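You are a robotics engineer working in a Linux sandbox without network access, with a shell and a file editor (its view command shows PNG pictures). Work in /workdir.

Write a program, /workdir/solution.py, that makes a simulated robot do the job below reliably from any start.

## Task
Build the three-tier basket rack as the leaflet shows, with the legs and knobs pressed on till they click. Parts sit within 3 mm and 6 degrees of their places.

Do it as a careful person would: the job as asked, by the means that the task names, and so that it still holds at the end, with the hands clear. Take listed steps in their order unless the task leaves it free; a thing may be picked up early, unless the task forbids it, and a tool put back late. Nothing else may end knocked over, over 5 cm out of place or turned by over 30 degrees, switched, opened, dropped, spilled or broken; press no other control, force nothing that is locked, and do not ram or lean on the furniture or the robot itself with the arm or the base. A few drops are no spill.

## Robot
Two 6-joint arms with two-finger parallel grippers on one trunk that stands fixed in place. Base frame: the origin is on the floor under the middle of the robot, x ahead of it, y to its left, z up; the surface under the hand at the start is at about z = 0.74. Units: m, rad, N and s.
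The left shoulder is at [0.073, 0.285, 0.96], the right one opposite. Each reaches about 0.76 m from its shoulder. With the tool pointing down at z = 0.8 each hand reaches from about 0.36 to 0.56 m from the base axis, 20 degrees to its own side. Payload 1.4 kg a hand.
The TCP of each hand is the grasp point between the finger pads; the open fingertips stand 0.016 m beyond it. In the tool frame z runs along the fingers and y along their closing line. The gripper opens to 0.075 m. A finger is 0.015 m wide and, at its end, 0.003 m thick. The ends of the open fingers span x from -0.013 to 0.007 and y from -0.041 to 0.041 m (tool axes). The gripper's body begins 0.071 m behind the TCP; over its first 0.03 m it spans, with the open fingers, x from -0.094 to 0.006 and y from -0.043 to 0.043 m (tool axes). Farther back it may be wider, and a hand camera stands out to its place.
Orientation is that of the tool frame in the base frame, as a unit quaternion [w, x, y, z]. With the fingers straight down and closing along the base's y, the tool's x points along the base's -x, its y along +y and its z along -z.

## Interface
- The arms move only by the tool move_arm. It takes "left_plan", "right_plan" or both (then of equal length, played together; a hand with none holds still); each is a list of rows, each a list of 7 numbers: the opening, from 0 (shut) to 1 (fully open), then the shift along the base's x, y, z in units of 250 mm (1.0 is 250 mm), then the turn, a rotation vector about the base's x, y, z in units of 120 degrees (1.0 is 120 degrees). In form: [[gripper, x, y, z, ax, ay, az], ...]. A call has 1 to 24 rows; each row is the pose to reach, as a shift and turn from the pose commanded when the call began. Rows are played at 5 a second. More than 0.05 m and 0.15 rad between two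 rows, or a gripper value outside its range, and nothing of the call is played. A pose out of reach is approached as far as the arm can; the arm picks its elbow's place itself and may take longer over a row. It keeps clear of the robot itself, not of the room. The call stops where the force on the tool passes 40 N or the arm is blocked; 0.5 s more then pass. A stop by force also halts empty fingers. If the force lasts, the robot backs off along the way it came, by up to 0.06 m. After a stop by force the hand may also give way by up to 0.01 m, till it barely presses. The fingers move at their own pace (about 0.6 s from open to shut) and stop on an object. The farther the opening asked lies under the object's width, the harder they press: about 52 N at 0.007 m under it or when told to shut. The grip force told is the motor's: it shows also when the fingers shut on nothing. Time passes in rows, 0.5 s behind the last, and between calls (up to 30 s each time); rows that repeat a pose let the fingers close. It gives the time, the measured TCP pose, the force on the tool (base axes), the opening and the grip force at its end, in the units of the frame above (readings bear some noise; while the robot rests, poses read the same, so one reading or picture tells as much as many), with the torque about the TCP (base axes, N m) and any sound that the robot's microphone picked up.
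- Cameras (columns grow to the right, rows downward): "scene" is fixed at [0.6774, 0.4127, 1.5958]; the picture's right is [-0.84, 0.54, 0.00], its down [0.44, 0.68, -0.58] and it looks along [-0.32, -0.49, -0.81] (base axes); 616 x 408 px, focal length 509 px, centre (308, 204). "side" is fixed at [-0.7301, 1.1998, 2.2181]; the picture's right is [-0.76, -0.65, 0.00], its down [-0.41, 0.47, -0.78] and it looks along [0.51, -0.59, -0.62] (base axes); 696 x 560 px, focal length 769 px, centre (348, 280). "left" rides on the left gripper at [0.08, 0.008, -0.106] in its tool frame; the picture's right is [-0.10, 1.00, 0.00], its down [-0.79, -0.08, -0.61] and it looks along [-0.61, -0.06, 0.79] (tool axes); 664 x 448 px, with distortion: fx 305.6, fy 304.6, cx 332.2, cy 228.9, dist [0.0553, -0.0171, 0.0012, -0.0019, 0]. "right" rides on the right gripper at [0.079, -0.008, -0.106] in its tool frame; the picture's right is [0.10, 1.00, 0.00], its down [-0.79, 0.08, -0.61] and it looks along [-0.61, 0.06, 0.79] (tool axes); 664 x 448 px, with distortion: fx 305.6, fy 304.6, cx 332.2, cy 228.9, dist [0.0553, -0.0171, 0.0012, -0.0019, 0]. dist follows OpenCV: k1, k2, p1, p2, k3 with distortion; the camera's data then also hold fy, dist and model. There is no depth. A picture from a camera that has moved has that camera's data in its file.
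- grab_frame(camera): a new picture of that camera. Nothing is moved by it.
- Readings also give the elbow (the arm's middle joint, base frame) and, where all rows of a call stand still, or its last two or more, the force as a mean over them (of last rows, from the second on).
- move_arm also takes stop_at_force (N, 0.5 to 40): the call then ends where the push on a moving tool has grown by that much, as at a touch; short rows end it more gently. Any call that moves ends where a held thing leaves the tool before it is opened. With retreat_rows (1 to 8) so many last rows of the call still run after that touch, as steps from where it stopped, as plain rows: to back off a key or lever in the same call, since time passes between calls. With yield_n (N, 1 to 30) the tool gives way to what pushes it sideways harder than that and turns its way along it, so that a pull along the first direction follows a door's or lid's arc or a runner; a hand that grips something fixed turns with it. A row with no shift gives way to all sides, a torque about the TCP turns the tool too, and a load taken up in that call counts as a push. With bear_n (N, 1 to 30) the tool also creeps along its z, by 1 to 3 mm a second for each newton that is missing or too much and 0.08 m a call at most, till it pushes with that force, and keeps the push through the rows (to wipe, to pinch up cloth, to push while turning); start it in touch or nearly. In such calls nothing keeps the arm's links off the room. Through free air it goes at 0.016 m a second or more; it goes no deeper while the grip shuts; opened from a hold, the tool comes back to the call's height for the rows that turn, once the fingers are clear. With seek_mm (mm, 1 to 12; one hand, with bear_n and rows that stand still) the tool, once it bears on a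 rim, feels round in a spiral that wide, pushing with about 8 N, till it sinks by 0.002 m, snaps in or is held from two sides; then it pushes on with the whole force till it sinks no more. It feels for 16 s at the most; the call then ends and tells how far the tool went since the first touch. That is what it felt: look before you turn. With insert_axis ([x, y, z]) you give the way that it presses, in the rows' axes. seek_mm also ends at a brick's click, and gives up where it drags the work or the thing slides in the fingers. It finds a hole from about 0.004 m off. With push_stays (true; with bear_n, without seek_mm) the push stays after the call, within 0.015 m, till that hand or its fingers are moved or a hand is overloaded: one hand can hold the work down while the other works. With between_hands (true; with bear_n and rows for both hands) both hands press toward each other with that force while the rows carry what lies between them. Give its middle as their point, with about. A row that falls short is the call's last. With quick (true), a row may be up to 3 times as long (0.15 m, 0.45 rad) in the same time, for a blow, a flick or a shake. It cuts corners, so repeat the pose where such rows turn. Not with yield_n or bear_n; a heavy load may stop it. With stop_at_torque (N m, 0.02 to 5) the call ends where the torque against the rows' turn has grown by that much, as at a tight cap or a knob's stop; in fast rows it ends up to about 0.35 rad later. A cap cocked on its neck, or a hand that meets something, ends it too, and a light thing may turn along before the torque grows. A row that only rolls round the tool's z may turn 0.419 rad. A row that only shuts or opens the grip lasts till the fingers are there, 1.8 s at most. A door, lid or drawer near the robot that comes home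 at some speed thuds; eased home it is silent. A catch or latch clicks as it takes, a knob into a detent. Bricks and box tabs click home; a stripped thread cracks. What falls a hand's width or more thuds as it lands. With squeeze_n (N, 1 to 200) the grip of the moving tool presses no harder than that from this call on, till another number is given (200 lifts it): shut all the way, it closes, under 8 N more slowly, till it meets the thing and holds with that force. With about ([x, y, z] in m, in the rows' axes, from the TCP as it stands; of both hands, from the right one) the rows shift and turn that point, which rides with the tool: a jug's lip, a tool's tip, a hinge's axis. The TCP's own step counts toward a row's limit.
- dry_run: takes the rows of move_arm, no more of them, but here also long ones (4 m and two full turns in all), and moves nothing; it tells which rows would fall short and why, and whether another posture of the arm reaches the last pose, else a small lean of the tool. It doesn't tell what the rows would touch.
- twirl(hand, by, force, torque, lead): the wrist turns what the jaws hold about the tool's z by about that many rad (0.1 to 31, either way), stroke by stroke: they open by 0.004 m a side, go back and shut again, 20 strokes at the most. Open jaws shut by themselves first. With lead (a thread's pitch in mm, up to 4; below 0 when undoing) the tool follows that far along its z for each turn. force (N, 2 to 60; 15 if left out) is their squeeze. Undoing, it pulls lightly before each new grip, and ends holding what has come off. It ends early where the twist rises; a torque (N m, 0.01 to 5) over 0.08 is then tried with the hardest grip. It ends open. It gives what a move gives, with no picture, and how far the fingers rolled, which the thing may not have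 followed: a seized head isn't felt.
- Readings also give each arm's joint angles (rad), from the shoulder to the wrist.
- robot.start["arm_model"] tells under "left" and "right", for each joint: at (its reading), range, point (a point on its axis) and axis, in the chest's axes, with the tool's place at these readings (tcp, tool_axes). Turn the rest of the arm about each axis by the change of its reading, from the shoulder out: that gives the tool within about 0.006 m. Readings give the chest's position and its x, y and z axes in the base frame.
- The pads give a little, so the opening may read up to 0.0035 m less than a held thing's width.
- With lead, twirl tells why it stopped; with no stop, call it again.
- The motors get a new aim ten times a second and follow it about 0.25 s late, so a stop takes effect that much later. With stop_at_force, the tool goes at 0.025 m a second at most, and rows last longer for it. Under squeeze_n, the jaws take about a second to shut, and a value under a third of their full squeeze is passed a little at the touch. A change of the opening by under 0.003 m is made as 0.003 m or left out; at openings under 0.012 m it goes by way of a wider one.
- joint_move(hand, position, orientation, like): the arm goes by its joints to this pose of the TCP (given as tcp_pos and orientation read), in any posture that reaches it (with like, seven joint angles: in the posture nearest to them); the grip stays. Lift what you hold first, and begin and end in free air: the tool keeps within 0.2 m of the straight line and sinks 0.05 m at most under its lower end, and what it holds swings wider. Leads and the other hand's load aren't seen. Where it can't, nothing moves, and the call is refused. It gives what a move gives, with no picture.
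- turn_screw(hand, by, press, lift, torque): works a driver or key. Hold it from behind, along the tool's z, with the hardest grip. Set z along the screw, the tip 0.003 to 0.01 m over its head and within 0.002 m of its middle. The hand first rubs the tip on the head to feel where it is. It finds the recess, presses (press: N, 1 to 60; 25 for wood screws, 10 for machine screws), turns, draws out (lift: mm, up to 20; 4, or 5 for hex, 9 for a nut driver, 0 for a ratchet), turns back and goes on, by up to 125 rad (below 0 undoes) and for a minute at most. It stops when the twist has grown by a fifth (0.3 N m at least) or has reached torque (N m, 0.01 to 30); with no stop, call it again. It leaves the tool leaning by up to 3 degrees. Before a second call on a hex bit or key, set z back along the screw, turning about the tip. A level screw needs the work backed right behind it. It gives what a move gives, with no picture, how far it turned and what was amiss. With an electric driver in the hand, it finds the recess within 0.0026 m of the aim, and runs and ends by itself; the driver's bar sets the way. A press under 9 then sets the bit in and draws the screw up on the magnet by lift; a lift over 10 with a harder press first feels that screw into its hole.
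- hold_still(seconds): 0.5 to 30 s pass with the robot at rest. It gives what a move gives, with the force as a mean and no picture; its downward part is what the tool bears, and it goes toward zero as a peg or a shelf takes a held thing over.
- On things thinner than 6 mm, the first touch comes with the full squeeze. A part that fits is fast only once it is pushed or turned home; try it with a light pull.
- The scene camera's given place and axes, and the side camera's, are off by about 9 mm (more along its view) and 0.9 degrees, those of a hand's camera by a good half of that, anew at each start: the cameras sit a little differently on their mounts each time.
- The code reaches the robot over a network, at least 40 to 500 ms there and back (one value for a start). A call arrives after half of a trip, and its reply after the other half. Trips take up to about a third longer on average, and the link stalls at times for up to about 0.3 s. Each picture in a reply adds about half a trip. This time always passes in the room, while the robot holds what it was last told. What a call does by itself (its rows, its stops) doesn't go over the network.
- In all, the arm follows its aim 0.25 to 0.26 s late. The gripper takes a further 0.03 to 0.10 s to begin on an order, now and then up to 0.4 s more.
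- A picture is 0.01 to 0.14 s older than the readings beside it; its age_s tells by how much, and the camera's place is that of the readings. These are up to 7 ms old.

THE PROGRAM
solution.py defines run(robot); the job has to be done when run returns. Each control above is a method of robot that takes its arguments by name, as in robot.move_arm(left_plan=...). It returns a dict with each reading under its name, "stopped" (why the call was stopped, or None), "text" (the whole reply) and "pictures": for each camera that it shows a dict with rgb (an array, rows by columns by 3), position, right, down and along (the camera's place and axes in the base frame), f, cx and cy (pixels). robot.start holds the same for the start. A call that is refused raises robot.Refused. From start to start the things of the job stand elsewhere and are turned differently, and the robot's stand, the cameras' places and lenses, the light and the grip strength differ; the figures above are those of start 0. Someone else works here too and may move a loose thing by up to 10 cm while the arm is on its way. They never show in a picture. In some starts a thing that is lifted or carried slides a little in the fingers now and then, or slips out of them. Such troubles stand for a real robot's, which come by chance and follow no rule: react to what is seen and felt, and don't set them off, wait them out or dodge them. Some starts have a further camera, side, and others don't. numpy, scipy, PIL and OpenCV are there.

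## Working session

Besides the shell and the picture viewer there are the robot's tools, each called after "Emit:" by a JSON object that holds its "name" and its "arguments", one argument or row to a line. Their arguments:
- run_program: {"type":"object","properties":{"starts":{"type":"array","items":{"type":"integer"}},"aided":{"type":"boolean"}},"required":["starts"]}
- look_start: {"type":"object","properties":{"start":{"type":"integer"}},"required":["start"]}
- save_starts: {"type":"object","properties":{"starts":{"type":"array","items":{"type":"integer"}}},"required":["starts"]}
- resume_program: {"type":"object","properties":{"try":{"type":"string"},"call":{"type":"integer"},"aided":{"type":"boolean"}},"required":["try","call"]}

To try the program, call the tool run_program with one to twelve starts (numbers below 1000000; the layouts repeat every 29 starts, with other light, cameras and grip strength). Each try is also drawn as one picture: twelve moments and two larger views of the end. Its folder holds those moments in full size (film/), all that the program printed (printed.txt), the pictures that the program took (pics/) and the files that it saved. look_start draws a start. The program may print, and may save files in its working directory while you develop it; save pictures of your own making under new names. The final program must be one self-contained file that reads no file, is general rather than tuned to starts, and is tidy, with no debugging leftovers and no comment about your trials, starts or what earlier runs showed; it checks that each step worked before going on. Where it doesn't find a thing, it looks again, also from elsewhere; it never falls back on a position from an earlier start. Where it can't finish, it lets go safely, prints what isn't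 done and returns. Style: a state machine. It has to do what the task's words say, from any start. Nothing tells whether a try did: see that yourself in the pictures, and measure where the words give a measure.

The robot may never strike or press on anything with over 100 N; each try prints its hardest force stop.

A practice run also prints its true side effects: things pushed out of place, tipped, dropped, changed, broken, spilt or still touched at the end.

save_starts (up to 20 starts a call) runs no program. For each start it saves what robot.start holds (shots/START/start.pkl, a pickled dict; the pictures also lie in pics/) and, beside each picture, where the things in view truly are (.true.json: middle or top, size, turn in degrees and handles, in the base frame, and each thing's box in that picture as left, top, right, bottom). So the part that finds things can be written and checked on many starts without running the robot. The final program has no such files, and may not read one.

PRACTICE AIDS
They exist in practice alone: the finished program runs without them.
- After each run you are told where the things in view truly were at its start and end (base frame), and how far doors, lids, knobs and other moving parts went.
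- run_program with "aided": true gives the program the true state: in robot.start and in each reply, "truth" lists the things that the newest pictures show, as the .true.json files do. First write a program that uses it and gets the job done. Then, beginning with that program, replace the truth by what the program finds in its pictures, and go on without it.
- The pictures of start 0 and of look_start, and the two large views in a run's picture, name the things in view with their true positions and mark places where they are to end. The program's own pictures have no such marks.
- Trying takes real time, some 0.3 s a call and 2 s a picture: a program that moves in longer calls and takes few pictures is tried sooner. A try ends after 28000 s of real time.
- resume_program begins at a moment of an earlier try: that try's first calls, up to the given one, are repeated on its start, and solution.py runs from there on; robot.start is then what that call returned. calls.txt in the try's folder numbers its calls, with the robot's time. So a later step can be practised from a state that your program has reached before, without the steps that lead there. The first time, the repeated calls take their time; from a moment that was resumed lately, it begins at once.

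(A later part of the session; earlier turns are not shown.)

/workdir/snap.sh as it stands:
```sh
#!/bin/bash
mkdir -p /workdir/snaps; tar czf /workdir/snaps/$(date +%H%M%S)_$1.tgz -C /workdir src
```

```bash
cd /workdir; ls; wc -l src/*.py; ./snap.sh after023; cat src/g_find.py
```

```text
armdata.pkl
armdata2.pkl
build.py
cal5.py
d1.py
d2.py
d3.py
d4.py
d5.py
dimfit.py
dv.py
e1.py
e2.py
ed.py
legt.py
lg.sh
mont.py
mounts.pkl
old
pics
plan29.py
runs
shots
sim.py
snap.sh
snaps
solution.py
src
start0
sv.py
t1.py
t10.py
t11.py
t12.py
t13.py
t14.py
t15.py
t16.py
t17.py
t18.py
t2.py
t3.py
t4.py
t5.py
t6.py
t7.py
t8.py
t9.py
tmp
   115 src/a_geom.py
   147 src/b_shape.py
   140 src/c_parts.py
   307 src/d_vision.py
   209 src/e_arm.py
   118 src/f_kinds.py
   232 src/g_find.py
   123 src/h_world.py
   286 src/i_plan.py
   190 src/j_rig.py
   236 src/k_scout.py
   346 src/l_hands.py
   444 src/m_job.py
   131 src/z_dev.py
  3024 total


# ---------------------------------------------------------------- finding parts in a picture

BENCH_LOW, BENCH_HIGH = np.array([0.19, -0.78]), np.array([0.87, 0.62])
MADE_OUT = 0.55


def loose(shift, turn, lift=0.7 * MM, lean=0.2 * DEG):
    """Standard deviations of a pose that is free mostly in the plane."""
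    return np.array([shift, shift, lift, lean, lean, turn])


class Evidence:
    """How well one picture bears out a body at its pose."""

    def __init__(self, view, body, others):
        match = Match(view, body, others, False)
        self.shown = self.edges = self.fill = self.spill = self.score = 0.0
        if match.outer.sum() < 12:
            return
        relative = inv(view.world()) @ body.world()
        self.shown = len(match.points) / max(len(body.shape.in_sight(inv(relative)[:3, 3])[0]), 1)
        match.search(1.5)
        self.edges = np.average((np.abs(match.errors()) < 1.0) & (match.weights > 0), weights=0.4 + 0.6 * match.outer)
        pixels, normals = view.project(match.in_camera())[match.outer], match.normals[match.outer]
        like = view.likeness(body.colour)
        self.fill = (sample(like, pixels[:, None] - normals[:, None] * [[2], [3.5], [5]]) > 0).any(1).mean()
        self.spill = (sample(like, pixels[:, None] + normals[:, None] * [[2.5], [4]]) > 0.3).all(1).mean()
        self.score = 0.6 * self.edges + 0.4 * self.fill - 0.5 * self.spill + 0.08 * (body.kind is HOLDER)


def lattice(*steps):
    """Nudges on a grid, given by (largest, step) in mm or degrees for each of the six axes, or 0 for none."""
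    ticks = [np.arange(-step[0], step[0] + 0.01, step[1]) if step else [0.0] for step in steps]
    return np.stack(np.meshgrid(*ticks), -1).reshape(-1, 6) * ([MM] * 3 + [DEG] * 3)


def locate(view, bodies, free, others, searches, least=MADE_OUT):
    """Fit the bodies in several ways from the same start, and keep the fit that bears the first of them out best. A
    search is a reach in pixels, or a lattice of nudges to be tried on the first free node."""
    nodes, best = list(free), None
    priors = [node.place for node in nodes]
    for search in searches:
        spreads, reach = dict(free), search
        if not np.isscalar(search):
            spreads[nodes[0]], reach = np.maximum(free[nodes[0]], search.max(0) / 3), 3
            view.scan(bodies, others, nodes[0], search, spreads[nodes[0]])
        Fit([view], spreads, bodies, others, reach)
        seen = Evidence(view, bodies[0], others)
        if not best or seen.edges > best[0].edges + 0.04:
            best = seen, [node.place for node in nodes]
        for node, prior in zip(nodes, priors):
            node.place = prior
        if best[0].edges > 0.76:
            break
    for node, place in zip(nodes, best[1] if best[0].edges >= least else priors):
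        node.place = place
    return best[0]


LEG_SIDES = np.vstack([ring(0, 0, z * MM, (10 if z < 60 else 5.5) * MM, 14) for z in range(2, 72, 4)])
LEG_MOUTH = np.vstack([ring(0, 0, 0, radius * MM, 8) for radius in (1.5, 3.5)])
ROLLS = lattice((24, 2), (4, 4 / 3), 0, 0, 0, (8, 4))
NUDGES = lattice((4, 1), (4, 1), 0, 0, 0, (6, 2))


def shading(view, leg, others, nudges):
    """The poses of a lying leg for nudges along, across and round it, and how well the picture has each white on
    top, dark in the socket and not white beyond its outline."""
    eye = apply(inv(leg.place), view.world()[:3, 3])
    top = LEG_SIDES[unit(LEG_SIDES * [1, 1, 0]) @ leg.place[2, :3] > 0.4]
    top = top[(leg.shape.hit(eye, top - eye) > 1 - 1.5 * MM / np.linalg.norm(eye)) & view.unhidden(leg, top, others)]
    top = top[view.shown(apply(inv(view.world()) @ leg.place, top))[1]]
    rim, _, normals, outer = view.outline(leg, others)
    frame = flat_pose(*leg.middle(), math.atan2(leg.place[1, 2], leg.place[0, 2]))
    places = frame @ poses(nudges[:, :3], turns(nudges[:, 5], 2)) @ inv(frame) @ leg.place
    if len(top) < 8 or outer.sum() < 16:
        return places, np.zeros(len(places))
    cameras = inv(view.world()) @ places

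    def share(colour, points, aside=0):
        pixels = view.project(points @ np.swapaxes(cameras[:, :3, :3], 1, 2) + cameras[:, None, :3, 3]) + aside
        return (1 + sample(view.likeness(colour), pixels).mean(1)) / 2

    socket, stud = np.clip(np.array([-1, 1]) * unit(eye)[2] / 2 - 0.1, 0, 0.25)
    return places, (share("white", top) - share("white", rim[outer][::2], 2 * normals[outer][::2])
                    - socket * (1 - share("dark", LEG_MOUTH)) - stud * share("dark", LEG_MOUTH + leg.shape.high * EZ))


def settle(view, part, others, free, searches):
    """Fit a loose part to a picture. A lying leg has too faint an outline, and is fitted by its shading, both ways round."""
    if part.kind is not LEG or abs(part.place[2, 2]) > 0.5:
        return locate(view, [part] + part.contents, free, others, searches, 0)
    fits, priors = [], [node.place for node in free]
    for turn in (0, math.pi):
        part.place = pose(part.middle()) @ flat_pose(0, 0, 0, turn) @ pose(-part.middle()) @ part.place
        for _ in range(2):
            places, scores = shading(view, part, others, ROLLS)
            part.place = places[(scores - 0.1 * np.abs(ROLLS) @ [1, 1, 0, 0, 0, 0.05]).argmax()]
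        seen = locate(view, [part], {**free, part: np.minimum(free[part], loose(2 * MM, 3 * DEG))}, others, (3, NUDGES), 0)
        seen.score = 0.35 * seen.edges + 0.65 * shading(view, part, others, np.zeros((1, 6)))[1][0]
        fits.append((seen, [node.place for node in free]))
        for node, prior in zip(free, priors):
            node.place = prior
    seen, places = fits[int(fits[1][0].score > fits[0][0].score + 0.01)]
    for node, place in zip(free, places):
        node.place = place
    return seen


def unexplained(view, colour, known):
    """The likeness to a colour, without what the known bodies account for or may hide."""
    like = view.likeness(colour)
    for body in known:
        mask = view.silhouette(body.shape, body.world())
        if body.colour == colour:
            like[cv2.dilate(mask, disc(3)) > 0] = 0
        else:
            like[(mask > 0) & (like < 0)] *= 0.3
    return like


class Blob:
    """A patch of one colour, in a window of the picture that is scaled to suit a kind of part."""

    def __init__(self, view, kind, like, mask, floor):
        self.view, self.kind, self.floor = view, kind, floor
        self.centre = np.array([columns.mean(), rows.mean()])
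        self.point = view.point_at(self.centre, floor + min(kind.shape.middle[2], 0.02))
        if self.point is None or (self.point[:2] < BENCH_LOW).any() or (self.point[:2] > BENCH_HIGH).any():
            self.point = None
            return
        seen = apply(inv(view.world()), self.point)
        reach = kind.shape.radius * view.focus[0] * np.linalg.norm(seen) / seen[2] ** 2
        self.scale, self.rim = min(1.0, 36 / reach), disc(int(min(reach, 36) / 6) + 1)
        self.area = len(rows) * self.scale ** 2
        self.low = np.array([columns.min(), rows.min()]) - 1.5 * reach
        size = ((np.array([columns.max(), rows.max()]) + 1.5 * reach - self.low) * self.scale).astype(int)
        near = np.where(cv2.dilate(mask, disc(3)) > 0, like, np.minimum(like, 0))
        to_window = np.c_[np.eye(2) * self.scale, (0.5 - self.low) * self.scale - 0.5]
        self.like, self.unlike = (cv2.warpAffine(cv2.blur(np.maximum(sign * near, 0), (round(1 / self.scale),) * 2),
                                                 to_window, tuple(int(n) for n in size)) for sign in (1, -1))

    def drawn(self, place):
        return self.view.silhouette(self.kind.shape, place, self.scale, self.low, self.like.shape)

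    def slid(self, place, start, end):
        """The pose slid along its floor as from one pixel to another."""
        start, end = (self.view.point_at(pixel, self.point[2]) for pixel in (start, end))
        return None if start is None or end is None else pose(end - start) @ place

    def guess(self, rest, yaw):
        """The pose of this rest and yaw whose silhouette overlaps the patch best, and that overlap."""
        place = flat_pose(self.point[0], self.point[1], self.floor, yaw) @ rest
        for _ in range(2):
            mask = self.drawn(place)
            m = cv2.moments(mask * (self.like + self.unlike + 0.05))
            if m["m00"] < 3 or self.area < 0.15 * m["m00"]:
                return 0.0, place
            centre = self.low + np.array([m["m10"], m["m01"]]) / m["m00"] / self.scale
            place = self.slid(place, centre, self.centre)
            if place is None:
                return 0.0, place
        mask = self.drawn(place)
        wide = cv2.dilate(mask, self.rim)
        x, y, w, h = cv2.boundingRect(wide)
        if w < 3:
            return 0.0, place
        mask, wide = (a[y:y + h, x:x + w].astype(np.float32) for a in (mask, wide))
        inside, wrong, whole = (cv2.matchTemplate(a, b, cv2.TM_CCORR)
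                                for a, b in ((self.like, mask), (self.unlike, mask), (self.like, wide)))
        overlap = inside / (whole + wrong + 0.2 * (mask.sum() - inside - wrong) + 1)
        _, best, _, at = cv2.minMaxLoc(overlap)
        place = self.slid(place, self.centre, self.centre + (np.array(at) - [x, y]) / self.scale)
        return (0.0 if place is None else best), place

    def guesses(self, rests):
        if self.point is None:
            return []
        return [self.guess(rest, yaw) for rest in rests
                for yaw in np.arange(0, 2 * math.pi / (self.kind.fold if abs(rest[2, 2]) > 0.99 else 1), 15 * DEG)]


def floor_under(view, mask, known):
    """The level of the basket's floor, or else the bench, on which a patch of the picture lies."""
    pixel, floors = np.argwhere(mask).mean(0)[::-1], [TABLE]
    for basket in known:
        if basket.kind is BASKET and basket.world()[2, 2] > 0.99:
            floor = basket.world()[2, 3] + FLOOR
            point = view.point_at(pixel, floor + 8 * MM)
            if point is not None and (np.abs(apply(inv(basket.world()), point)[:2]) < POSTS[-1, :2]).all():
                floors.append(floor)
    return max(floors)


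def find(view, kind, colour, known, rests=None, free=None, least=0.7, level=TABLE):
    """The parts of a kind that a picture shows besides the known bodies, best first."""
    found = []
    like = unexplained(view, colour, known)
    if kind is HOLDER:
        like = np.maximum(like, cv2.morphologyEx(np.minimum(like, 1), cv2.MORPH_CLOSE, disc(14)))
    solid = cv2.morphologyEx((like > 0.3).astype(np.uint8), cv2.MORPH_CLOSE, disc(1))
    count, labels, stats, _ = cv2.connectedComponentsWithStats(solid)
    blobs = [(labels == k).astype(np.uint8) for k in range(1, count) if stats[k, 4] > 40]
    while blobs:
        blob = blobs.pop()
        floor = level if kind in (BASKET, HOLDER) else floor_under(view, blob, known)
        options = Blob(view, kind, like, blob, floor).guesses(rests or kind.rests)
        options.sort(key=lambda option: -option[0])
        tried, best = [], None
        for score, place in options:
            if score < max(0.4, options[0][0] - 0.18) or len(tried) == 4:
                break
            if any(kind.alike(place, other) for other in tried):
                continue
            tried.append(place)
            part = Part(kind, colour, place)
            seen = settle(view, part, known + found + part.contents, {part: loose(0.01, 0.2) if free is None else free},
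                          (12 if kind.shape.radius > 0.04 else 7,))
            part.score = seen.score - 0.1 * (1 - seen.shown) - 0.06 * (abs(place[2, 2] - kind.rests[0][2, 2]) > 0.1)
            if seen.shown > 0.4 and part.score > (best.score if best else least):
                part.distance = np.linalg.norm(part.middle() - view.world()[:3, 3]) / seen.shown ** 0.5
                part.place, best = kind.level(part.place, place) if free is None else part.place, part
        if best:
            found.append(best)
            taken = cv2.dilate(view.silhouette(kind.shape, best.place), disc(2)) > 0
            like[taken] = 0
            if (blob[taken] > 0).any() and blob[~taken].sum() > 0.25 * blob[taken].sum():
                blobs.append(blob * ~taken)
    return sorted(found, key=lambda part: -part.score)
```

```bash
cd /workdir; cat src/f_kinds.py src/h_world.py
```

```text
# ---------------------------------------------------------------- what can be done with each kind of part

class Grasp:
    """A pinch: the tool's pose in the part's axes, the width between the pads, and how much it is disliked."""

    def __init__(self, tool, width, cost):
        self.tool, self.width, self.cost = tool, width, cost
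        self.opening = min(width + 16 * MM, OPEN) * (width > 0)


class Kind:
    """A kind of part. It looks the same after `fold` turns about its z; `downs` are the sides that it can rest on;
    `pinches` are (point, closing direction, width, cost) in mm, the point being where the pads' middles go."""

    def __init__(self, name, shape, fold, downs, pinches=(), depths=(3,)):
        self.name, self.shape, self.fold = name, shape, fold
        self.spins = poses(np.zeros(3), turns(np.arange(fold) * 2 * math.pi / fold, 2))
        self.rests = [self.resting(turn_onto(unit(np.array(down, float) + [1e-9, 0, 0]), -EZ)) for down in downs]
        self.skin = self.thinned(shape.edges(np.array([1.0, 0.5, 0.2]))[0], shape.radius / 9)
        self.grasps = [grasp for pinch in pinches for grasp in self.around(*pinch, depths)]
        self.tools = np.array([grasp.tool for grasp in self.grasps]).reshape(-1, 4, 4)
        self.costs = np.array([grasp.cost for grasp in self.grasps])

    def resting(self, axes):
        """The pose with these axes that touches the floor z = 0, its middle over the origin."""
        return pose(-(axes @ self.shape.middle) * [1, 1, 0] - (self.shape.corners @ axes[2]).min() * EZ, axes)

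    @staticmethod
    def thinned(points, spacing):
        return points[np.unique((points / spacing).round(), axis=0, return_index=True)[1]]

    def around(self, point, closing, width, cost, depths):
        """The grasps of one pinch from all the directions in which the open hand is clear of the part."""
        grasps = []
        for flip in (1,) if self.fold > 2 else (1, -1):
            y = flip * np.array(closing, float)
            for angle in np.arange(0, 360, 9) * DEG:
                z = rot(y * angle) @ -EZ if abs(y[2]) < 0.5 else rot(y * angle) @ EX
                axes = np.stack([cross(y, z), y, z], 1)
                for depth in depths:
                    tool = pose((point - axes @ [-2.0, 0, depth]) * MM, axes)
                    grasp = Grasp(tool, width * MM, cost + 0.03 * max(depth, 0))
                    tools = np.array([tool, tool @ pose(-0.012 * EZ), tool, tool])
                    openings = [grasp.opening, grasp.opening, grasp.width + 8 * MM, grasp.width + 3 * MM]
                    balls = gripper_balls(tools, np.array(openings))
                    room = self.shape.distance(balls.reshape(-1, 3)).reshape(4, -1) - HAND[:, 3]
                    if room[:3].min() > 2.5 * MM and room[3].min() > 0.5 * MM and room[0, HAND[:, 2] < -0.025].min() > 6 * MM:
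                        grasps.append(grasp)
        return grasps

    def firm(self, grasp):
        """Whether enough of both pads bears on the part."""
        pad = np.array([(x, 0, z) for x in range(-14, 6, 2) for z in range(-12, 12, 2) if x > z - 17]) * MM
        inside = [self.shape.distance(apply(grasp.tool, pad + side * (grasp.width / 2 - MM) * EY)) < 0 for side in (-1, 1)]
        return min(np.sum(inside, 1)) >= 12

    def level(self, place, like):
        """The pose, shifted and turned in the plane from like, that is nearest to place."""
        turn = rot(EZ * yaw_of(place @ inv(like)))
        shift = (apply(place, self.shape.middle) - apply(like, self.shape.middle)) * [1, 1, 0]
        middle = apply(like, self.shape.middle)
        return pose(middle + shift - turn @ middle, turn) @ like

    def alike(self, place, like):
        """Whether a fit that starts from either of two resting poses would end the same."""
        if self is LEG:
            return abs(place[:3, 2] @ like[:3, 2]) > 0.9
        return abs(place[2, 3] - like[2, 3]) < MM and np.linalg.norm(gap(self.nearest_spin(place, like), like)[3:]) < 0.45

    def nearest_spin(self, place, like):
        """The pose that looks the same as place and is turned least from like."""
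        if self.fold > 2:
            return pose(place[:3, 3], turn_onto(like[:3, 2], place[:3, 2]) @ like[:3, :3])
        options = place @ self.spins
        return options[(options[:, :3, :3] * like[:3, :3]).sum((1, 2)).argmax()]


BASKET = Kind("basket", basket_shape(), 2, [-EZ, EZ],
              [((93, y, 30), EX, 3, 0.2 + abs(y) / 60) for y in (-30, 0, 30)]
              + [((x, 63, 30), EY, 3, abs(x) / 100) for x in (-58, -32, 32, 58)])
DIVIDER = Kind("divider", divider_shape(), 2, [EY],
               [((0, 0, 34), EY, 3, 0), ((0, 0, 12), EY, 3, 0.5), ((0, 0, 23), EZ, 46, 1)]
               + [((42, 0, 17), EZ, 34, 1), ((42, 0, 20), EY, 3, 1)], (3, 10.5))
LEG = Kind("leg", leg_shape(), 36, [EX, -EZ],
           [((0, 0, z), EY, 20, cost) for z, cost in ((6, 0.8), (11, 0.1), (19, 0), (30, 0), (41, 0), (50, 0), (55, 0.8))], (2, 7, 10.5))
KNOB = Kind("knob", knob_shape(), 36, [-EZ, EX, EZ], [((0, 0, z), EY, 21.6, 0) for z in (6, 10, 13)], (2, 6.5, 9.5))
CUP = Kind("cup", cup_shape(), 1, [-EZ, EX, -EX, -EY, (0, 26, -7), (0, -8, 33)],
           [((0, -2, 25), EX, 58, 0), ((0, -16.5, 26), EY, 3, 0.1), ((0, -2, 11), EX, 58, 0.3), ((0, 0, 12), EY, 36, 0.3)])
HOLDER = Kind("holder", holder_shape(), 2, [-EZ])
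POSTS = np.array([(x, y, 41.5) for x in (-90, 90) for y in (-60, 60)]) * MM
FLOOR = 5.9 * MM
KIT = [(BASKET, "green", 1), (BASKET, "yellow", 1), (BASKET, "red", 1), (HOLDER, "wood", 1), (CUP, "blue", 2),
       (DIVIDER, "white", 3), (LEG, "white", 8), (KNOB, "black", 4)]


class Part(Body):
    """A thing of the kit that has been found."""

    def __init__(self, kind, colour, place, parent=None):
        super().__init__(kind.shape, colour, place, parent)
        self.kind = kind
        self.built = False
        self.score = self.credits = 0.0
        self.moves = 0
        self.distance = 1.0
        self.contents = [Part(DIVIDER, "white", pose((0, y * MM, 8 * MM)), self) for y in (-36, 0, 36) if kind is HOLDER]

    def credit(self, score):
        self.credits += max(score - 0.7, 0)

    def trust(self):
        """How sure it is that the part is there, from all the pictures that bore it out."""
        return 9.0 if self.built else self.parent.trust() if isinstance(self.parent, Part) else self.credits

    def middle(self):
        return apply(self.world(), self.shape.middle)


# ---------------------------------------------------------------- what is known of the bench

CELL = 0.01
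CELLS = np.stack(np.meshgrid(*(np.arange(low, high + CELL / 2, CELL) for low, high in zip(BENCH_LOW, BENCH_HIGH)),
                             TABLE + CELL * np.arange(19), indexing="ij"), -1)
FAR = 0.04
WALL = 0.015


class World:
    """The parts found so far, the bench's near and right edges (a wall stands just beyond the right one), and the space
    over the bench that no camera has yet seen to be empty."""

    def __init__(self, arms):
        self.arms = arms
        self.parts, self.ghosts = [], []
        self.unknown = np.ones(CELLS.shape[:3], bool)
        self.cleanness = np.zeros(CELLS.shape[:2])
        self.near, self.right = 0.385, -0.48
        self.field = None

    def bodies(self):
        return [body for part in self.parts for body in [part] + part.contents]

    def standing(self):
        """The bodies that no hand holds."""
        return [body for body in self.bodies() if all(body is not arm.held for arm in self.arms)]

    def remove(self, part):
        for group in [self.parts] + [other.contents for other in self.parts]:
            if part in group:
                group.remove(part)

    def carve(self, view):
        """Whatever lies between the camera and the bench or a known part is empty."""
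        bench, known = (view.likeness("bench") > 0).astype(np.uint8), np.zeros(view.open.shape, np.uint8)
        for body in self.standing():
            if body.middle()[2] < TABLE + 0.06:
                known |= cv2.dilate(view.silhouette(body.shape, body.world()), disc(3))
        plain = cv2.morphologyEx(bench | (view.likeness("yellow") > 0), cv2.MORPH_OPEN, disc(2))
        plain = cv2.morphologyEx(plain | known, cv2.MORPH_CLOSE, disc(4))
        ok, at, _ = self.steeply_seen(view, CELLS[self.unknown])
        ok[ok] = plain[at] > 0
        self.unknown[self.unknown] = ~ok
        self.field = None
        ok, at, ranges = self.steeply_seen(view, CELLS[:, :, 0])
        to_dirt = cv2.distanceTransform(bench | known | (view.open == 0), cv2.DIST_L2, 3)[at] * ranges / view.focus[0]
        votes = np.where(to_dirt < 0.7 * CELL, -1.5, np.where(known[at], 0.2, 1)) * np.minimum(0.35 / ranges, 1) ** 2
        self.cleanness[ok] = np.clip(self.cleanness[ok] + votes, -1, 1.4)
        top = ndimage.binary_opening(~self.unknown[:, :, 0] & (self.cleanness > 0), np.ones((3, 3)))
        self.near = min([0.385] + list(CELLS[top.sum(1) > 14, 0, 0, 0] - CELL))
        self.right = min([-0.48] + list(CELLS[0, top.sum(0) > 6, 0, 1] - CELL))

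    @staticmethod
    def steeply_seen(view, points):
        """Which points a picture shows from above, and their pixels and ranges."""
        eye = view.world()[:3, 3]
        pixels, ok = view.shown(apply(inv(view.world()), points))
        ranges = np.linalg.norm(points - eye, axis=-1)
        ok &= eye[2] - points[..., 2] > 0.35 * ranges
        return ok, tuple(pixels[ok].round().astype(int).T[::-1]), ranges[ok]

    def foreign(self, points):
        """How far points lie from anything unknown that stands on the bench."""
        if self.field is None:
            solid = np.logical_and.accumulate(self.unknown, 2)
            solid[..., :2] &= solid[..., 2:3]
            solid = ndimage.binary_opening(solid, np.ones((2, 2, 1)))
            solid[(CELLS[..., 0] < self.near + 0.025) | (CELLS[..., 1] < self.right + 0.025)] = False
            padded = np.pad(solid, ((10, 10), (10, 10), (0, 10)))
            self.field = (ndimage.distance_transform_edt(~padded) - ndimage.distance_transform_edt(padded)) * CELL
        index = (points - CELLS[0, 0, 0]) / CELL + [10, 10, 0]
        return ndimage.map_coordinates(self.field, index.T, order=1, mode="nearest") - 0.4 * CELL

    @staticmethod
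    def under(points):
        """The index of the bench's cell under each point."""
        index = np.clip(((points[..., :2] - BENCH_LOW) / CELL).round().astype(int), 0, np.array(CELLS.shape[:2]) - 1)
        return index[..., 0], index[..., 1]

    def bare(self, points):
        """Whether the bench has been seen under each point."""
        return ~self.unknown[:, :, 0][self.under(points)]

    def clean(self, points):
        """Whether not even a thin thing, such as a cable, lies under each point."""
        return self.cleanness[self.under(points)] > 0

    def room(self, centres, radii, skip=(), other=None, far=FAR):
        """For each set of balls, how far it is from touching anything or the other balls, up to far."""
        sets = centres.reshape(-1, len(radii), 3)
        rooms = np.minimum((np.minimum(sets[..., 2] - TABLE, sets[..., 1] - self.right + WALL) - radii).min(1), far)
        clear = rooms > -5 * MM
        if clear.any():
            points, sizes = sets[clear].reshape(-1, 3), np.tile(radii, clear.sum())
            room = np.minimum(self.foreign(points) - sizes, np.repeat(rooms[clear], len(radii)))
            lows, highs = (np.ascontiguousarray(points.T) + sign * (sizes + np.maximum(room, 0)) for sign in (-1, 1))
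            near = (lows[0] < TRUNK.high[0] + 5 * MM) & (sizes < 0.053)
            room[near] = np.minimum(room[near], TRUNK.distance(points[near]) - sizes[near] - 5 * MM)
            for body in self.standing() + self.ghosts:
                if body not in skip:
                    place = body.world()
                    middle, half = apply(place, body.shape.middle), np.abs(place[:3, :3]) @ (body.shape.high - body.shape.low) / 2
                    near = np.flatnonzero(((lows < (middle + half)[:, None]) & (highs > (middle - half)[:, None])).all(0))
                    if len(near):
                        room[near] = np.minimum(room[near], body.shape.distance(apply(inv(place), points[near])) - sizes[near])
            if other:
                room = np.minimum(room, ball_room(points, *other, far + radii.max()) - sizes)
            rooms[clear] = room.reshape(-1, len(radii)).min(1)
        return rooms.reshape(centres.shape[:-2])


def ball_room(points, centres, radii, far=0.1):
    """How far each point lies outside all of these balls, up to far."""
    room, reach = np.full(len(points), far), far + radii[:, None]
    near = np.arange(len(points))
    for axis, (low, high) in enumerate(zip((centres - reach).min(0), (centres + reach).max(0))):
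        near = near[(points[near, axis] > low) & (points[near, axis] < high)]
    for chunk in np.array_split(near, len(near) // 4000 + 1):
        room[chunk] = np.minimum((cdist(points[chunk], centres) - radii).min(1), far)
    return room
```

```bash
cd /workdir; cat src/k_scout.py src/j_rig.py
```

```text
# ---------------------------------------------------------------- looking for the parts

SURE = 0.2


def overlap(first, second):
    """Whether two parts can't both be where they seem to be."""
    depth = -first.shape.distance(apply(inv(first.world()) @ second.world(), second.kind.skin)).min()
    return depth > 2.5 * MM or first.kind is second.kind and np.linalg.norm(first.middle() - second.middle()) < 0.4 * first.shape.radius


class Scout:
    """Keeps the world's list of parts true to the pictures."""

    def __init__(self, rig, world, mover):
        self.rig, self.world, self.mover = rig, world, mover
        self.spots = CELLS[3:-6:2, 4:-4:2, 0].reshape(-1, 3)
        self.unseen = np.where(self.spots[:, 1] < 0.42, 1.0, 0.2)

    def of(self, kind, colour):
        """The parts of a kind, the surest first."""
        return sorted((part for part in self.world.bodies() if part.kind is kind and part.colour == colour),
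                      key=lambda part: -part.trust())

    def missing(self):
        return [(kind, colour) for kind, colour, count in KIT
                if sum(part.trust() >= SURE for part in self.of(kind, colour)) < count]

    def observe(self, view, fitted=None):
        """Follow, drop and add loose parts by what a picture shows; one may have been fitted to it already."""
        doubts = []
        for part in [part for part in self.world.parts if part.parent is None and not part.built and part is not fitted]:
            seen = self.follow(view, part)
            if seen.shown > 0.5 and seen.score < 0.8:
                doubts.append((part, seen))
        lacking = self.missing()
        for kind, colour, count in KIT:
            doubted = [(part, seen) for part, seen in doubts if part.kind is kind and part.colour == colour]
            if not doubted and ((kind, colour) not in lacking or kind is DIVIDER and (HOLDER, "wood") in lacking):
                continue
            known = [body for part in self.world.parts if all(part is not d for d, _ in doubted)
                     for body in [part] + part.contents]
            for new in find(view, kind, colour, known):
                old = next((d for d in doubted if overlap(d[0], new)), None)
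                if old:
                    doubted.remove(old)
                    if new.score > old[1].score + 0.03:
                        old[0].place = new.place
                    old[0].credit(new.score)
                elif self.plausible(new):
                    new.credit(new.score)
                    self.world.parts.append(new)
            for part, seen in doubted:
                if seen.score < 0.45:
                    self.world.remove(part)
            for extra in self.of(kind, colour)[count + (count > 1):]:
                self.world.remove(extra)
        self.world.carve(view)

    def follow(self, view, part):
        """Fit a known part to a picture, and keep the fit if it is good and from about as near as the last."""
        others, before = self.world.bodies(), part.place
        seen = Evidence(view, part, others)
        if seen.shown < 0.12:
            return seen
        seen = settle(view, part, others, {part: loose(0.004, 0.08)}, (7, 3))
        distance = np.linalg.norm(part.middle() - view.world()[:3, 3]) / max(seen.shown, 0.1) ** 0.5
        moved = np.linalg.norm(part.place[:3, 3] - before[:3, 3]) > 0.01 * (1 + distance)
        if (seen.score > 0.6 or seen.edges > 0.75) and (distance < 1.3 * part.distance or moved and seen.score > 0.8):
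            part.place, part.distance = part.kind.level(part.place, before), distance
        else:
            part.place = before
        if seen.shown > 0.5 and seen.score >= 0.8:
            part.credit(seen.score)
        return seen

    def plausible(self, part):
        """Whether a new part lies on the bench, about within reach and clear of the others."""
        return (apply(part.place, part.kind.skin)[:, 0].min() > BENCH_LOW[0] - 0.01
                and min(np.linalg.norm((part.middle() - arm.foot)[:2]) for arm in self.rig.arms) < 0.71 + part.shape.radius
                and not any(overlap(body, part) for body in self.world.standing()))

    def viewpoint(self, arm, points, weights, count=300, heights=(0.88, 1.02)):
        """Angles from which a hand's camera sees much of these points, nearby and from above."""
        centre = points[RANDOM.choice(len(points), count, p=weights / weights.sum())]
        azimuth = np.arctan2(centre[:, 1] - arm.foot[1], centre[:, 0] - arm.foot[0])
        tilt, swing, roll = RANDOM.uniform([-15, -35, -90], [45, 35, 90], (count, 3)).T * DEG
        axes = turns(azimuth, 2) @ turns(math.pi - tilt, 1) @ turns(swing, 0) @ turns(roll, 2)
        sight = axes @ unit(np.array([-0.3, 0, 1]))
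        drop = RANDOM.uniform(*heights, count) + 0.1 - centre[:, 2]
        eyes = centre + sight * (drop / np.minimum(sight[:, 2], -0.3))[:, None] + RANDOM.normal(0, 0.02, (count, 3))
        tools = poses(eyes - axes @ CAMERA, axes)
        q, slack = arm.solve(tools)
        ok = (slack > 0.1) & (sight[:, 2] < -0.6)
        if ok.any():
            ok[ok] = self.world.room(*arm.balls(q[ok], OPEN), other=arm.other.balls(arm.other.parking, OPEN)) > 0.03
        gains = []
        for camera in tools[ok] @ arm.mount:
            seen = apply(inv(camera), points)
            x, y = (seen[:, :2] / np.maximum(seen[:, 2:], 1e-3)).T
            shown = (np.abs(x) < 0.95) & (y > -0.66) & (y < 0.12)
            gains.append((weights * shown / np.maximum(np.linalg.norm(seen, axis=1), 0.3) ** 2).sum())
        return [q[ok][k] for k in np.argsort(gains)[::-1][:4]]

    def visit(self, arm, viewpoints):
        """A picture from the first of these viewpoints that the arm can get to, fixed in the base frame."""
        for q in viewpoints:
            if self.mover.reach(arm, q, OPEN, shake=0.75):
                view = self.rig.look(arm)
                view.attach(None)
                return view
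        return None

    def note(self, view):
        """Mark the spots of the bench that a picture showed well."""
        pixels, ok = view.shown(apply(inv(view.world()), self.spots))
        eye = view.world()[:3, 3]
        ok &= np.linalg.norm(self.spots - eye, axis=1) < 0.5
        for body in self.world.standing():
            into = inv(body.world())
            ok[ok] = np.isinf(body.shape.hit(apply(into, eye), (self.spots[ok] - eye) @ into[:3, :3].T))
        self.unseen[ok] *= 0.1

    def survey(self):
        """Look at the baskets from both hands to learn the arms' faults, and find the parts in these pictures."""
        self.world.carve(self.rig.overlook("scene"))
        for arm in self.rig.arms[::-1]:
            self.mover.park(arm)
        fixed = [self.rig.overlook(camera) for camera in ("scene", "side") if camera in self.rig.robot.start["pictures"]]
        wide = loose(0.02, 0.2, 0.012, 0.05)
        for view in fixed:
            self.world.carve(view)
        rough = [part for kind, colour, _ in KIT[:3] for part in find(fixed[0], kind, colour, [], rests=kind.rests[:1], free=wide)[:1]]
        corners = np.array([apply(part.place, corner) for part in rough for corner in POSTS]).reshape(-1, 3)
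        shots, sightings, unknown = [], [], np.where(self.world.clean(self.spots), 0.4, 1.5)
        for arm in self.rig.arms:
            count, weights = 0, np.where(np.linalg.norm(corners - arm.foot, axis=1) < 0.78, 25.0, 0.1)
            for _ in range(8):
                near = np.linalg.norm(self.spots - arm.foot, axis=1) < 0.7
                view = self.visit(arm, self.viewpoint(arm, np.vstack([self.spots, corners]),
                                                      np.append(self.unseen * near * unknown + 1e-3, weights), 120))
                if view:
                    shots.append((arm, arm.q, view))
                    self.note(view)
                    weights[view.shown(apply(inv(view.place), corners))[1]] *= 0.7
                    found = self.sightings(arm, view, wide)
                    sightings += found
                    count += bool(found)
                if count == 4:
                    break
        if not sightings:
            raise Trouble("no basket can be seen")
        for colour, place in calibrate(self.rig.arms, sightings).items():
            self.world.parts.append(Part(BASKET, colour, place))
            self.world.parts[-1].credit(1.0)
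        self.world.unknown[:], self.world.cleanness[:] = True, 0
        for camera, view in zip(list(self.rig.cameras), fixed):
            Fit([view], {view: [0.012] * 3 + [0.02] * 3}, self.world.parts, reach=20)
            self.rig.cameras[camera] = view.place
        for arm, q, view in shots:
            view.place = arm.tool(q) @ arm.mount
            self.observe(view)
        for view in fixed:
            self.world.carve(view)
        for arm in self.rig.arms:
            arm.update()

    @staticmethod
    def sightings(arm, view, free):
        found = []
        for kind, colour, _ in KIT[:3]:
            for part in find(view, kind, colour, [], rests=kind.rests[:1], free=free, least=0.76)[:1]:
                fit = Fit([view], {part: 2 * free}, [part], reach=3)
                turn = np.kron(np.eye(2), arm.node.place[:3, :3].T)
                found.append((arm, arm.q, colour, inv(arm.node.place) @ part.place, turn @ fit.spread(part) @ turn.T))
        return found

    def focus(self, arm, part, least=0.6):
        """Find a part anew from close by, and by it how high the hand is."""
        whole, view = part.parent if isinstance(part.parent, Part) else part, self.rig.look(arm)
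        free = {whole: loose(4 * MM, 4 * DEG, 0.01 * MM, 0.01 * DEG), arm.node: loose(0.01 * MM, 0.01 * DEG, 3 * MM, 0.5 * DEG)}
        priors = whole.place, arm.node.place
        seen = settle(view, whole, self.world.bodies(), free, (7, 3, NUDGES, 20, 30))
        log("focus", part.kind.name, f"shown {seen.shown:.2f} score {seen.score:.2f} edges {seen.edges:.2f}", gap(whole.place, priors[0]) * S6, gap(arm.node.place, priors[1]) * S6)
        show(view, [whole] + whole.contents, self.world.bodies())
        if max(seen.score, seen.edges) < least:
            whole.place, arm.node.place = priors
            self.observe(view)
            self.doubt(whole)
            raise Trouble(f"the {whole.kind.name} can't be made out where it was")
        whole.place, whole.distance = whole.kind.level(whole.place, priors[0]), 0.2
        arm.trim = arm.node.place @ inv(arm.tool(arm.q))
        self.observe(view, whole)
        if part is not whole and (seen := Evidence(view, part, self.world.bodies())).score < least and seen.edges < 0.8:
            raise Trouble(f"the {part.kind.name} can't be made out in its holder")

    def doubt(self, part):
        """Have the next search look for a part again, first where it was."""
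        part.credits = 0.0
        self.unseen += 30 * np.exp(-(np.linalg.norm((self.spots - part.middle())[:, :2], axis=1) / 0.1) ** 2)

    def forget(self, part):
        self.doubt(part)
        self.world.remove(part)

    def face(self, arm, body):
        """A picture of a body from some place over it."""
        points = apply(body.world(), body.kind.skin)
        return self.visit(arm, self.viewpoint(arm, points, np.ones(len(points)), heights=points[:, 2].max() + np.array([0.03, 0.17])))

    def refind(self, seat):
        """Find the rack anew by the basket on this seat, its top one."""
        site, free = seat.chain()[-1], [arm for arm in self.rig.arms if not arm.held]
        for attempt in range(5):
            view = self.face(free[attempt % len(free)], seat.part) if attempt else self.rig.overlook("scene")
            found = view and find(view, BASKET, seat.colour, [], BASKET.rests[:1], least=0.62, level=seat.world()[2, 3])
            if found:
                shift = BASKET.nearest_spin(found[0].place, seat.world()) @ inv(seat.world())
                log("refound", attempt, found[0].score, gap(shift @ site.place, site.place) * S6)
                site.place = BASKET.level(shift @ site.place, site.place)
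                return
        raise Trouble("the rack can't be found")

    def search(self):
        """Take one more picture of where the bench has been seen least."""
        unknown = np.where(self.world.clean(self.spots), 0.2, 1)
        wants = [self.unseen * unknown * (np.linalg.norm(self.spots - arm.foot, axis=1) < 0.76) for arm in self.rig.arms]
        arm, weights = max(zip(self.rig.arms, wants), key=lambda pair: pair[1].sum() * RANDOM.uniform(0.5, 1))
        view = self.visit(arm, self.viewpoint(arm, self.spots, weights + 1e-9))
        if view:
            self.observe(view)
            self.note(view)
        self.unseen *= 0.9
        self.unseen += 0.002


# ---------------------------------------------------------------- talking to the robot

SHAKE = np.array([9, 25, -22, 24, 16, 14]) * 1e-3


class Trouble(Exception):
    """A step didn't go as planned."""


class Lost(Trouble):
    """The rack isn't where it was."""


class Stopped(Trouble):
    """A move ended early."""


class Slipped(Trouble):
    """A part has left the fingers."""

    def __init__(self, arm):
        super().__init__(f"the {arm.held.kind.name} has slipped out of the {arm.side} hand")
        self.arm, self.part = arm, arm.held


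class Rig:
    """The two arms and the cameras. The joints are springs with friction, so the motors are told to aim beyond where
    a joint should go, and are shaken to rest where it must be exact."""

    def __init__(self, robot):
        self.robot = robot
        self.arms = [Arm(side, robot.start) for side in ("left", "right")]
        self.cameras = {}
        self.tables = {}
        self.clicks = 0
        for arm, other in zip(self.arms, self.arms[::-1]):
            arm.other = other
            picture = robot.start["pictures"][arm.side]
            view = View(picture, inv(arm.reading) @ camera_pose(picture), arm.node)
            Fit([view], {view: [4.5 * MM] * 3 + [0.006] * 3}, arm.fingers(), reach=30)
            arm.mount = view.place

    def play(self, arm, aims, opening=None):
        """Have the motors aim at these angles, one after the other."""
        arm.opening = min(arm.opening if opening is None else opening, OPEN)
        rows = [arm.aim]
        for aim in aims:
            step = gap(arm.commanded(aim), arm.commanded(rows[-1]))
            n = int(max(np.linalg.norm(step[:3]) / 0.048, np.linalg.norm(step[3:]) / 0.145)) + 1
            rows += list(np.linspace(rows[-1], aim, n + 1)[1:])
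        rows = rows[1:]
        while rows:
            start = arm.commanded(arm.aim)
            steps = [gap(tool, start) for tool in arm.commanded(np.array(rows[:24]))]
            count = next((k for k, step in enumerate(steps) if np.linalg.norm(step[3:]) > 2.0), len(steps))
            plan = [[arm.opening / OPEN] + list(step[:3] / 0.25) + list(step[3:] / (120 * DEG)) for step in steps[:count]]
            try:
                reply = self.robot.move_arm(**{arm.side + "_plan": [[float(x) for x in row] for row in plan]})
            except self.robot.Refused as refusal:
                raise Trouble(f"a move was refused: {refusal}")
            arm.aim, rows = rows[count - 1], rows[count:]
            self.hear(reply)
            if reply["stopped"]:
                arm.aim, arm.adrift = arm.q, True
            for each in self.arms:
                if each.held and each.width < 0.4 * each.grasp.width:
                    slip, each.held, each.sag = Slipped(each), None, SAG
                    raise slip
            if reply["stopped"]:
                raise Stopped(f"the {arm.side} arm was stopped: {reply['stopped']}")

    def hear(self, reply):
        for arm in self.arms:
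            arm.read(reply)
            arm.update()
        self.clicks += sum(str(reply.get("heard")).count(sound) for sound in ("click", "snap"))

    @staticmethod
    def paced(arm, corners):
        """Angles along a path of corners, as far apart as the rows may be, with a soft start and end."""
        path = [corners[0]]
        for a, b in zip(corners, corners[1:]):
            tools = arm.commanded(np.linspace(a, b, 7))
            steps = np.array([gap(*pair) for pair in zip(tools, tools[1:])])
            rows = 6 * max(np.linalg.norm(steps[:, :3], axis=1).max() / 0.04, np.linalg.norm(steps[:, 3:], axis=1).max() / 0.13)
            path += list(np.linspace(a, b, int(rows) + 2)[1:])
        if length_of(path[-2:]) > 0.035:
            path.insert(-1, 0.3 * path[-2] + 0.7 * path[-1])
        if length_of(path[:2]) > 0.035 and arm.held:
            path.insert(1, 0.7 * path[0] + 0.3 * path[1])

    def draw(self, arm, path, opening, shake):
        """Draw the joints along a path against their friction; with shake, end by shaking them to rest."""
        aims, lead = [], np.zeros(6)
        for q, step in zip(path[1:], np.diff(path, axis=0)):
            way = np.clip(step / 0.003, -1, 1)
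            lead = way + (1 - np.abs(way)) * lead
            aims.append(q + lead * arm.friction(q))
        swing = SHAKE + arm.friction(path[-1]) - FRICTION
        aims += [path[-1] + swing * size * (-1) ** k for k, size in enumerate(np.arange(shake, 0.01, -0.125))]
        self.play(arm, np.array(aims + [path[-1]] * (shake > 0)) - arm.sag, opening)

    def move(self, arm, corners, opening=None, shake=0.0):
        """Go along a path of corners. If the arm is stopped, it goes back a little along the way it came."""
        path = self.paced(arm, [arm.q] + list(corners))
        try:
            self.draw(arm, path, opening, shake)
        except Stopped:
            reached = np.linalg.norm((path - arm.q) * LEVERS, axis=1).argmin()
            way = [q for q in path[:reached + 1][::-1] if length_of([q, arm.q]) < 0.15]
            self.draw(arm, self.paced(arm, [arm.q] + way + [arm.q] * (not way)), None, 0.5)
            raise
        if arm.adrift and shake > 0.7 and not (arm.held and arm.held.kind is BASKET):
            arm.aim, arm.adrift = arm.q - arm.sag, False
        if shake >= 1:  # DEV
            log("  sag", (arm.q - arm.aim) * 1e3, "miss", arm.jacobian(arm.q)[:3] @ (arm.q - path[-1]) * 1e3)

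    def push(self, arm, q, point, force, shake=0.0):
        """From these angles, push with a force at a point of the held part and ease off."""
        lean = arm.pushing(q, point, force)
        shares = [(0.3, 0), (0.65, 0), (1, 1), (1, -1), (1, 0.7), (1, -0.4), (0.5, 0), (0.2, 0), (0.04, 0), (0.04, 0)]
        self.play(arm, [q - arm.sag + lean * share + SHAKE * shake * size for share, size in shares])

    def grip(self, arm, opening):
        self.play(arm, [arm.aim] * 2, opening)

    def picture(self, camera):
        return self.robot.grab_frame(camera=camera)["pictures"][camera]

    def toned(self, view, camera):
        colour = view.table_colour()
        if colour is not None:
            self.tables[camera] = colour.astype(np.float32)
        view.table = self.tables.get(camera, view.table)
        return view

    def look(self, arm):
        """A picture from a hand's camera, with that hand left out, and the other arm too unless it holds something."""
        view = View(self.picture(arm.side), arm.mount, arm.node)
        view.cover(arm.gripper(), 2)
        if not arm.other.held:
            view.cover(arm.other.gripper(), 2)
            centres, radii = arm.other.balls(arm.other.q, arm.other.width)
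            view.cover_balls(centres[radii > 0.014], radii[radii > 0.014])
        return self.toned(view, arm.side)

    def overlook(self, camera):
        """A picture from a fixed camera, with the arms left out."""
        picture = self.picture(camera)
        view = View(picture, self.cameras.setdefault(camera, camera_pose(picture)))
        for arm in self.arms:
            centres, radii = arm.balls(arm.q, arm.width)
            view.cover_balls(centres, radii + 0.015)
        return self.toned(view, camera)


class Mover:
    """Moves an arm through free air, with the other one out of its way."""

    def __init__(self, rig, planner):
        self.rig, self.planner = rig, planner

    def reach(self, arm, q, opening=None, skip=(), shake=0.0):
        """Go to these angles by any free way, and say whether there was one."""
        if not arm.other.held and q is not arm.parking:
            self.park(arm.other)
        corners = self.planner.route(arm, q, arm.width if opening is None else max(opening, arm.width), skip)
        if corners:
            self.rig.move(arm, corners[1:], opening, shake)
        return bool(corners)

    def travel(self, arm, q, opening=None, skip=(), shake=0.0):
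        if not self.reach(arm, q, opening, skip, shake):
            raise Trouble(f"the {arm.side} arm finds no free way")

    def park(self, arm):
        if length_of([arm.q, arm.parking]) > 0.08:
            self.travel(arm, arm.parking)

    def glide(self, arm, *tools, shake=0.0, step=10 * MM):
        """Take the tool in straight lines through poses nearby."""
        path = []
        for start, end in zip((arm.node.place,) + tools, tools):
            way = gap(end, start)
            count = int(np.linalg.norm(way * [1, 1, 1, 0.1, 0.1, 0.1]) / step) + 1
            path += [arm.angles(nudge(start, way * (k + 1) / count)) for k in range(count)]
        self.rig.move(arm, path, shake=shake)
```

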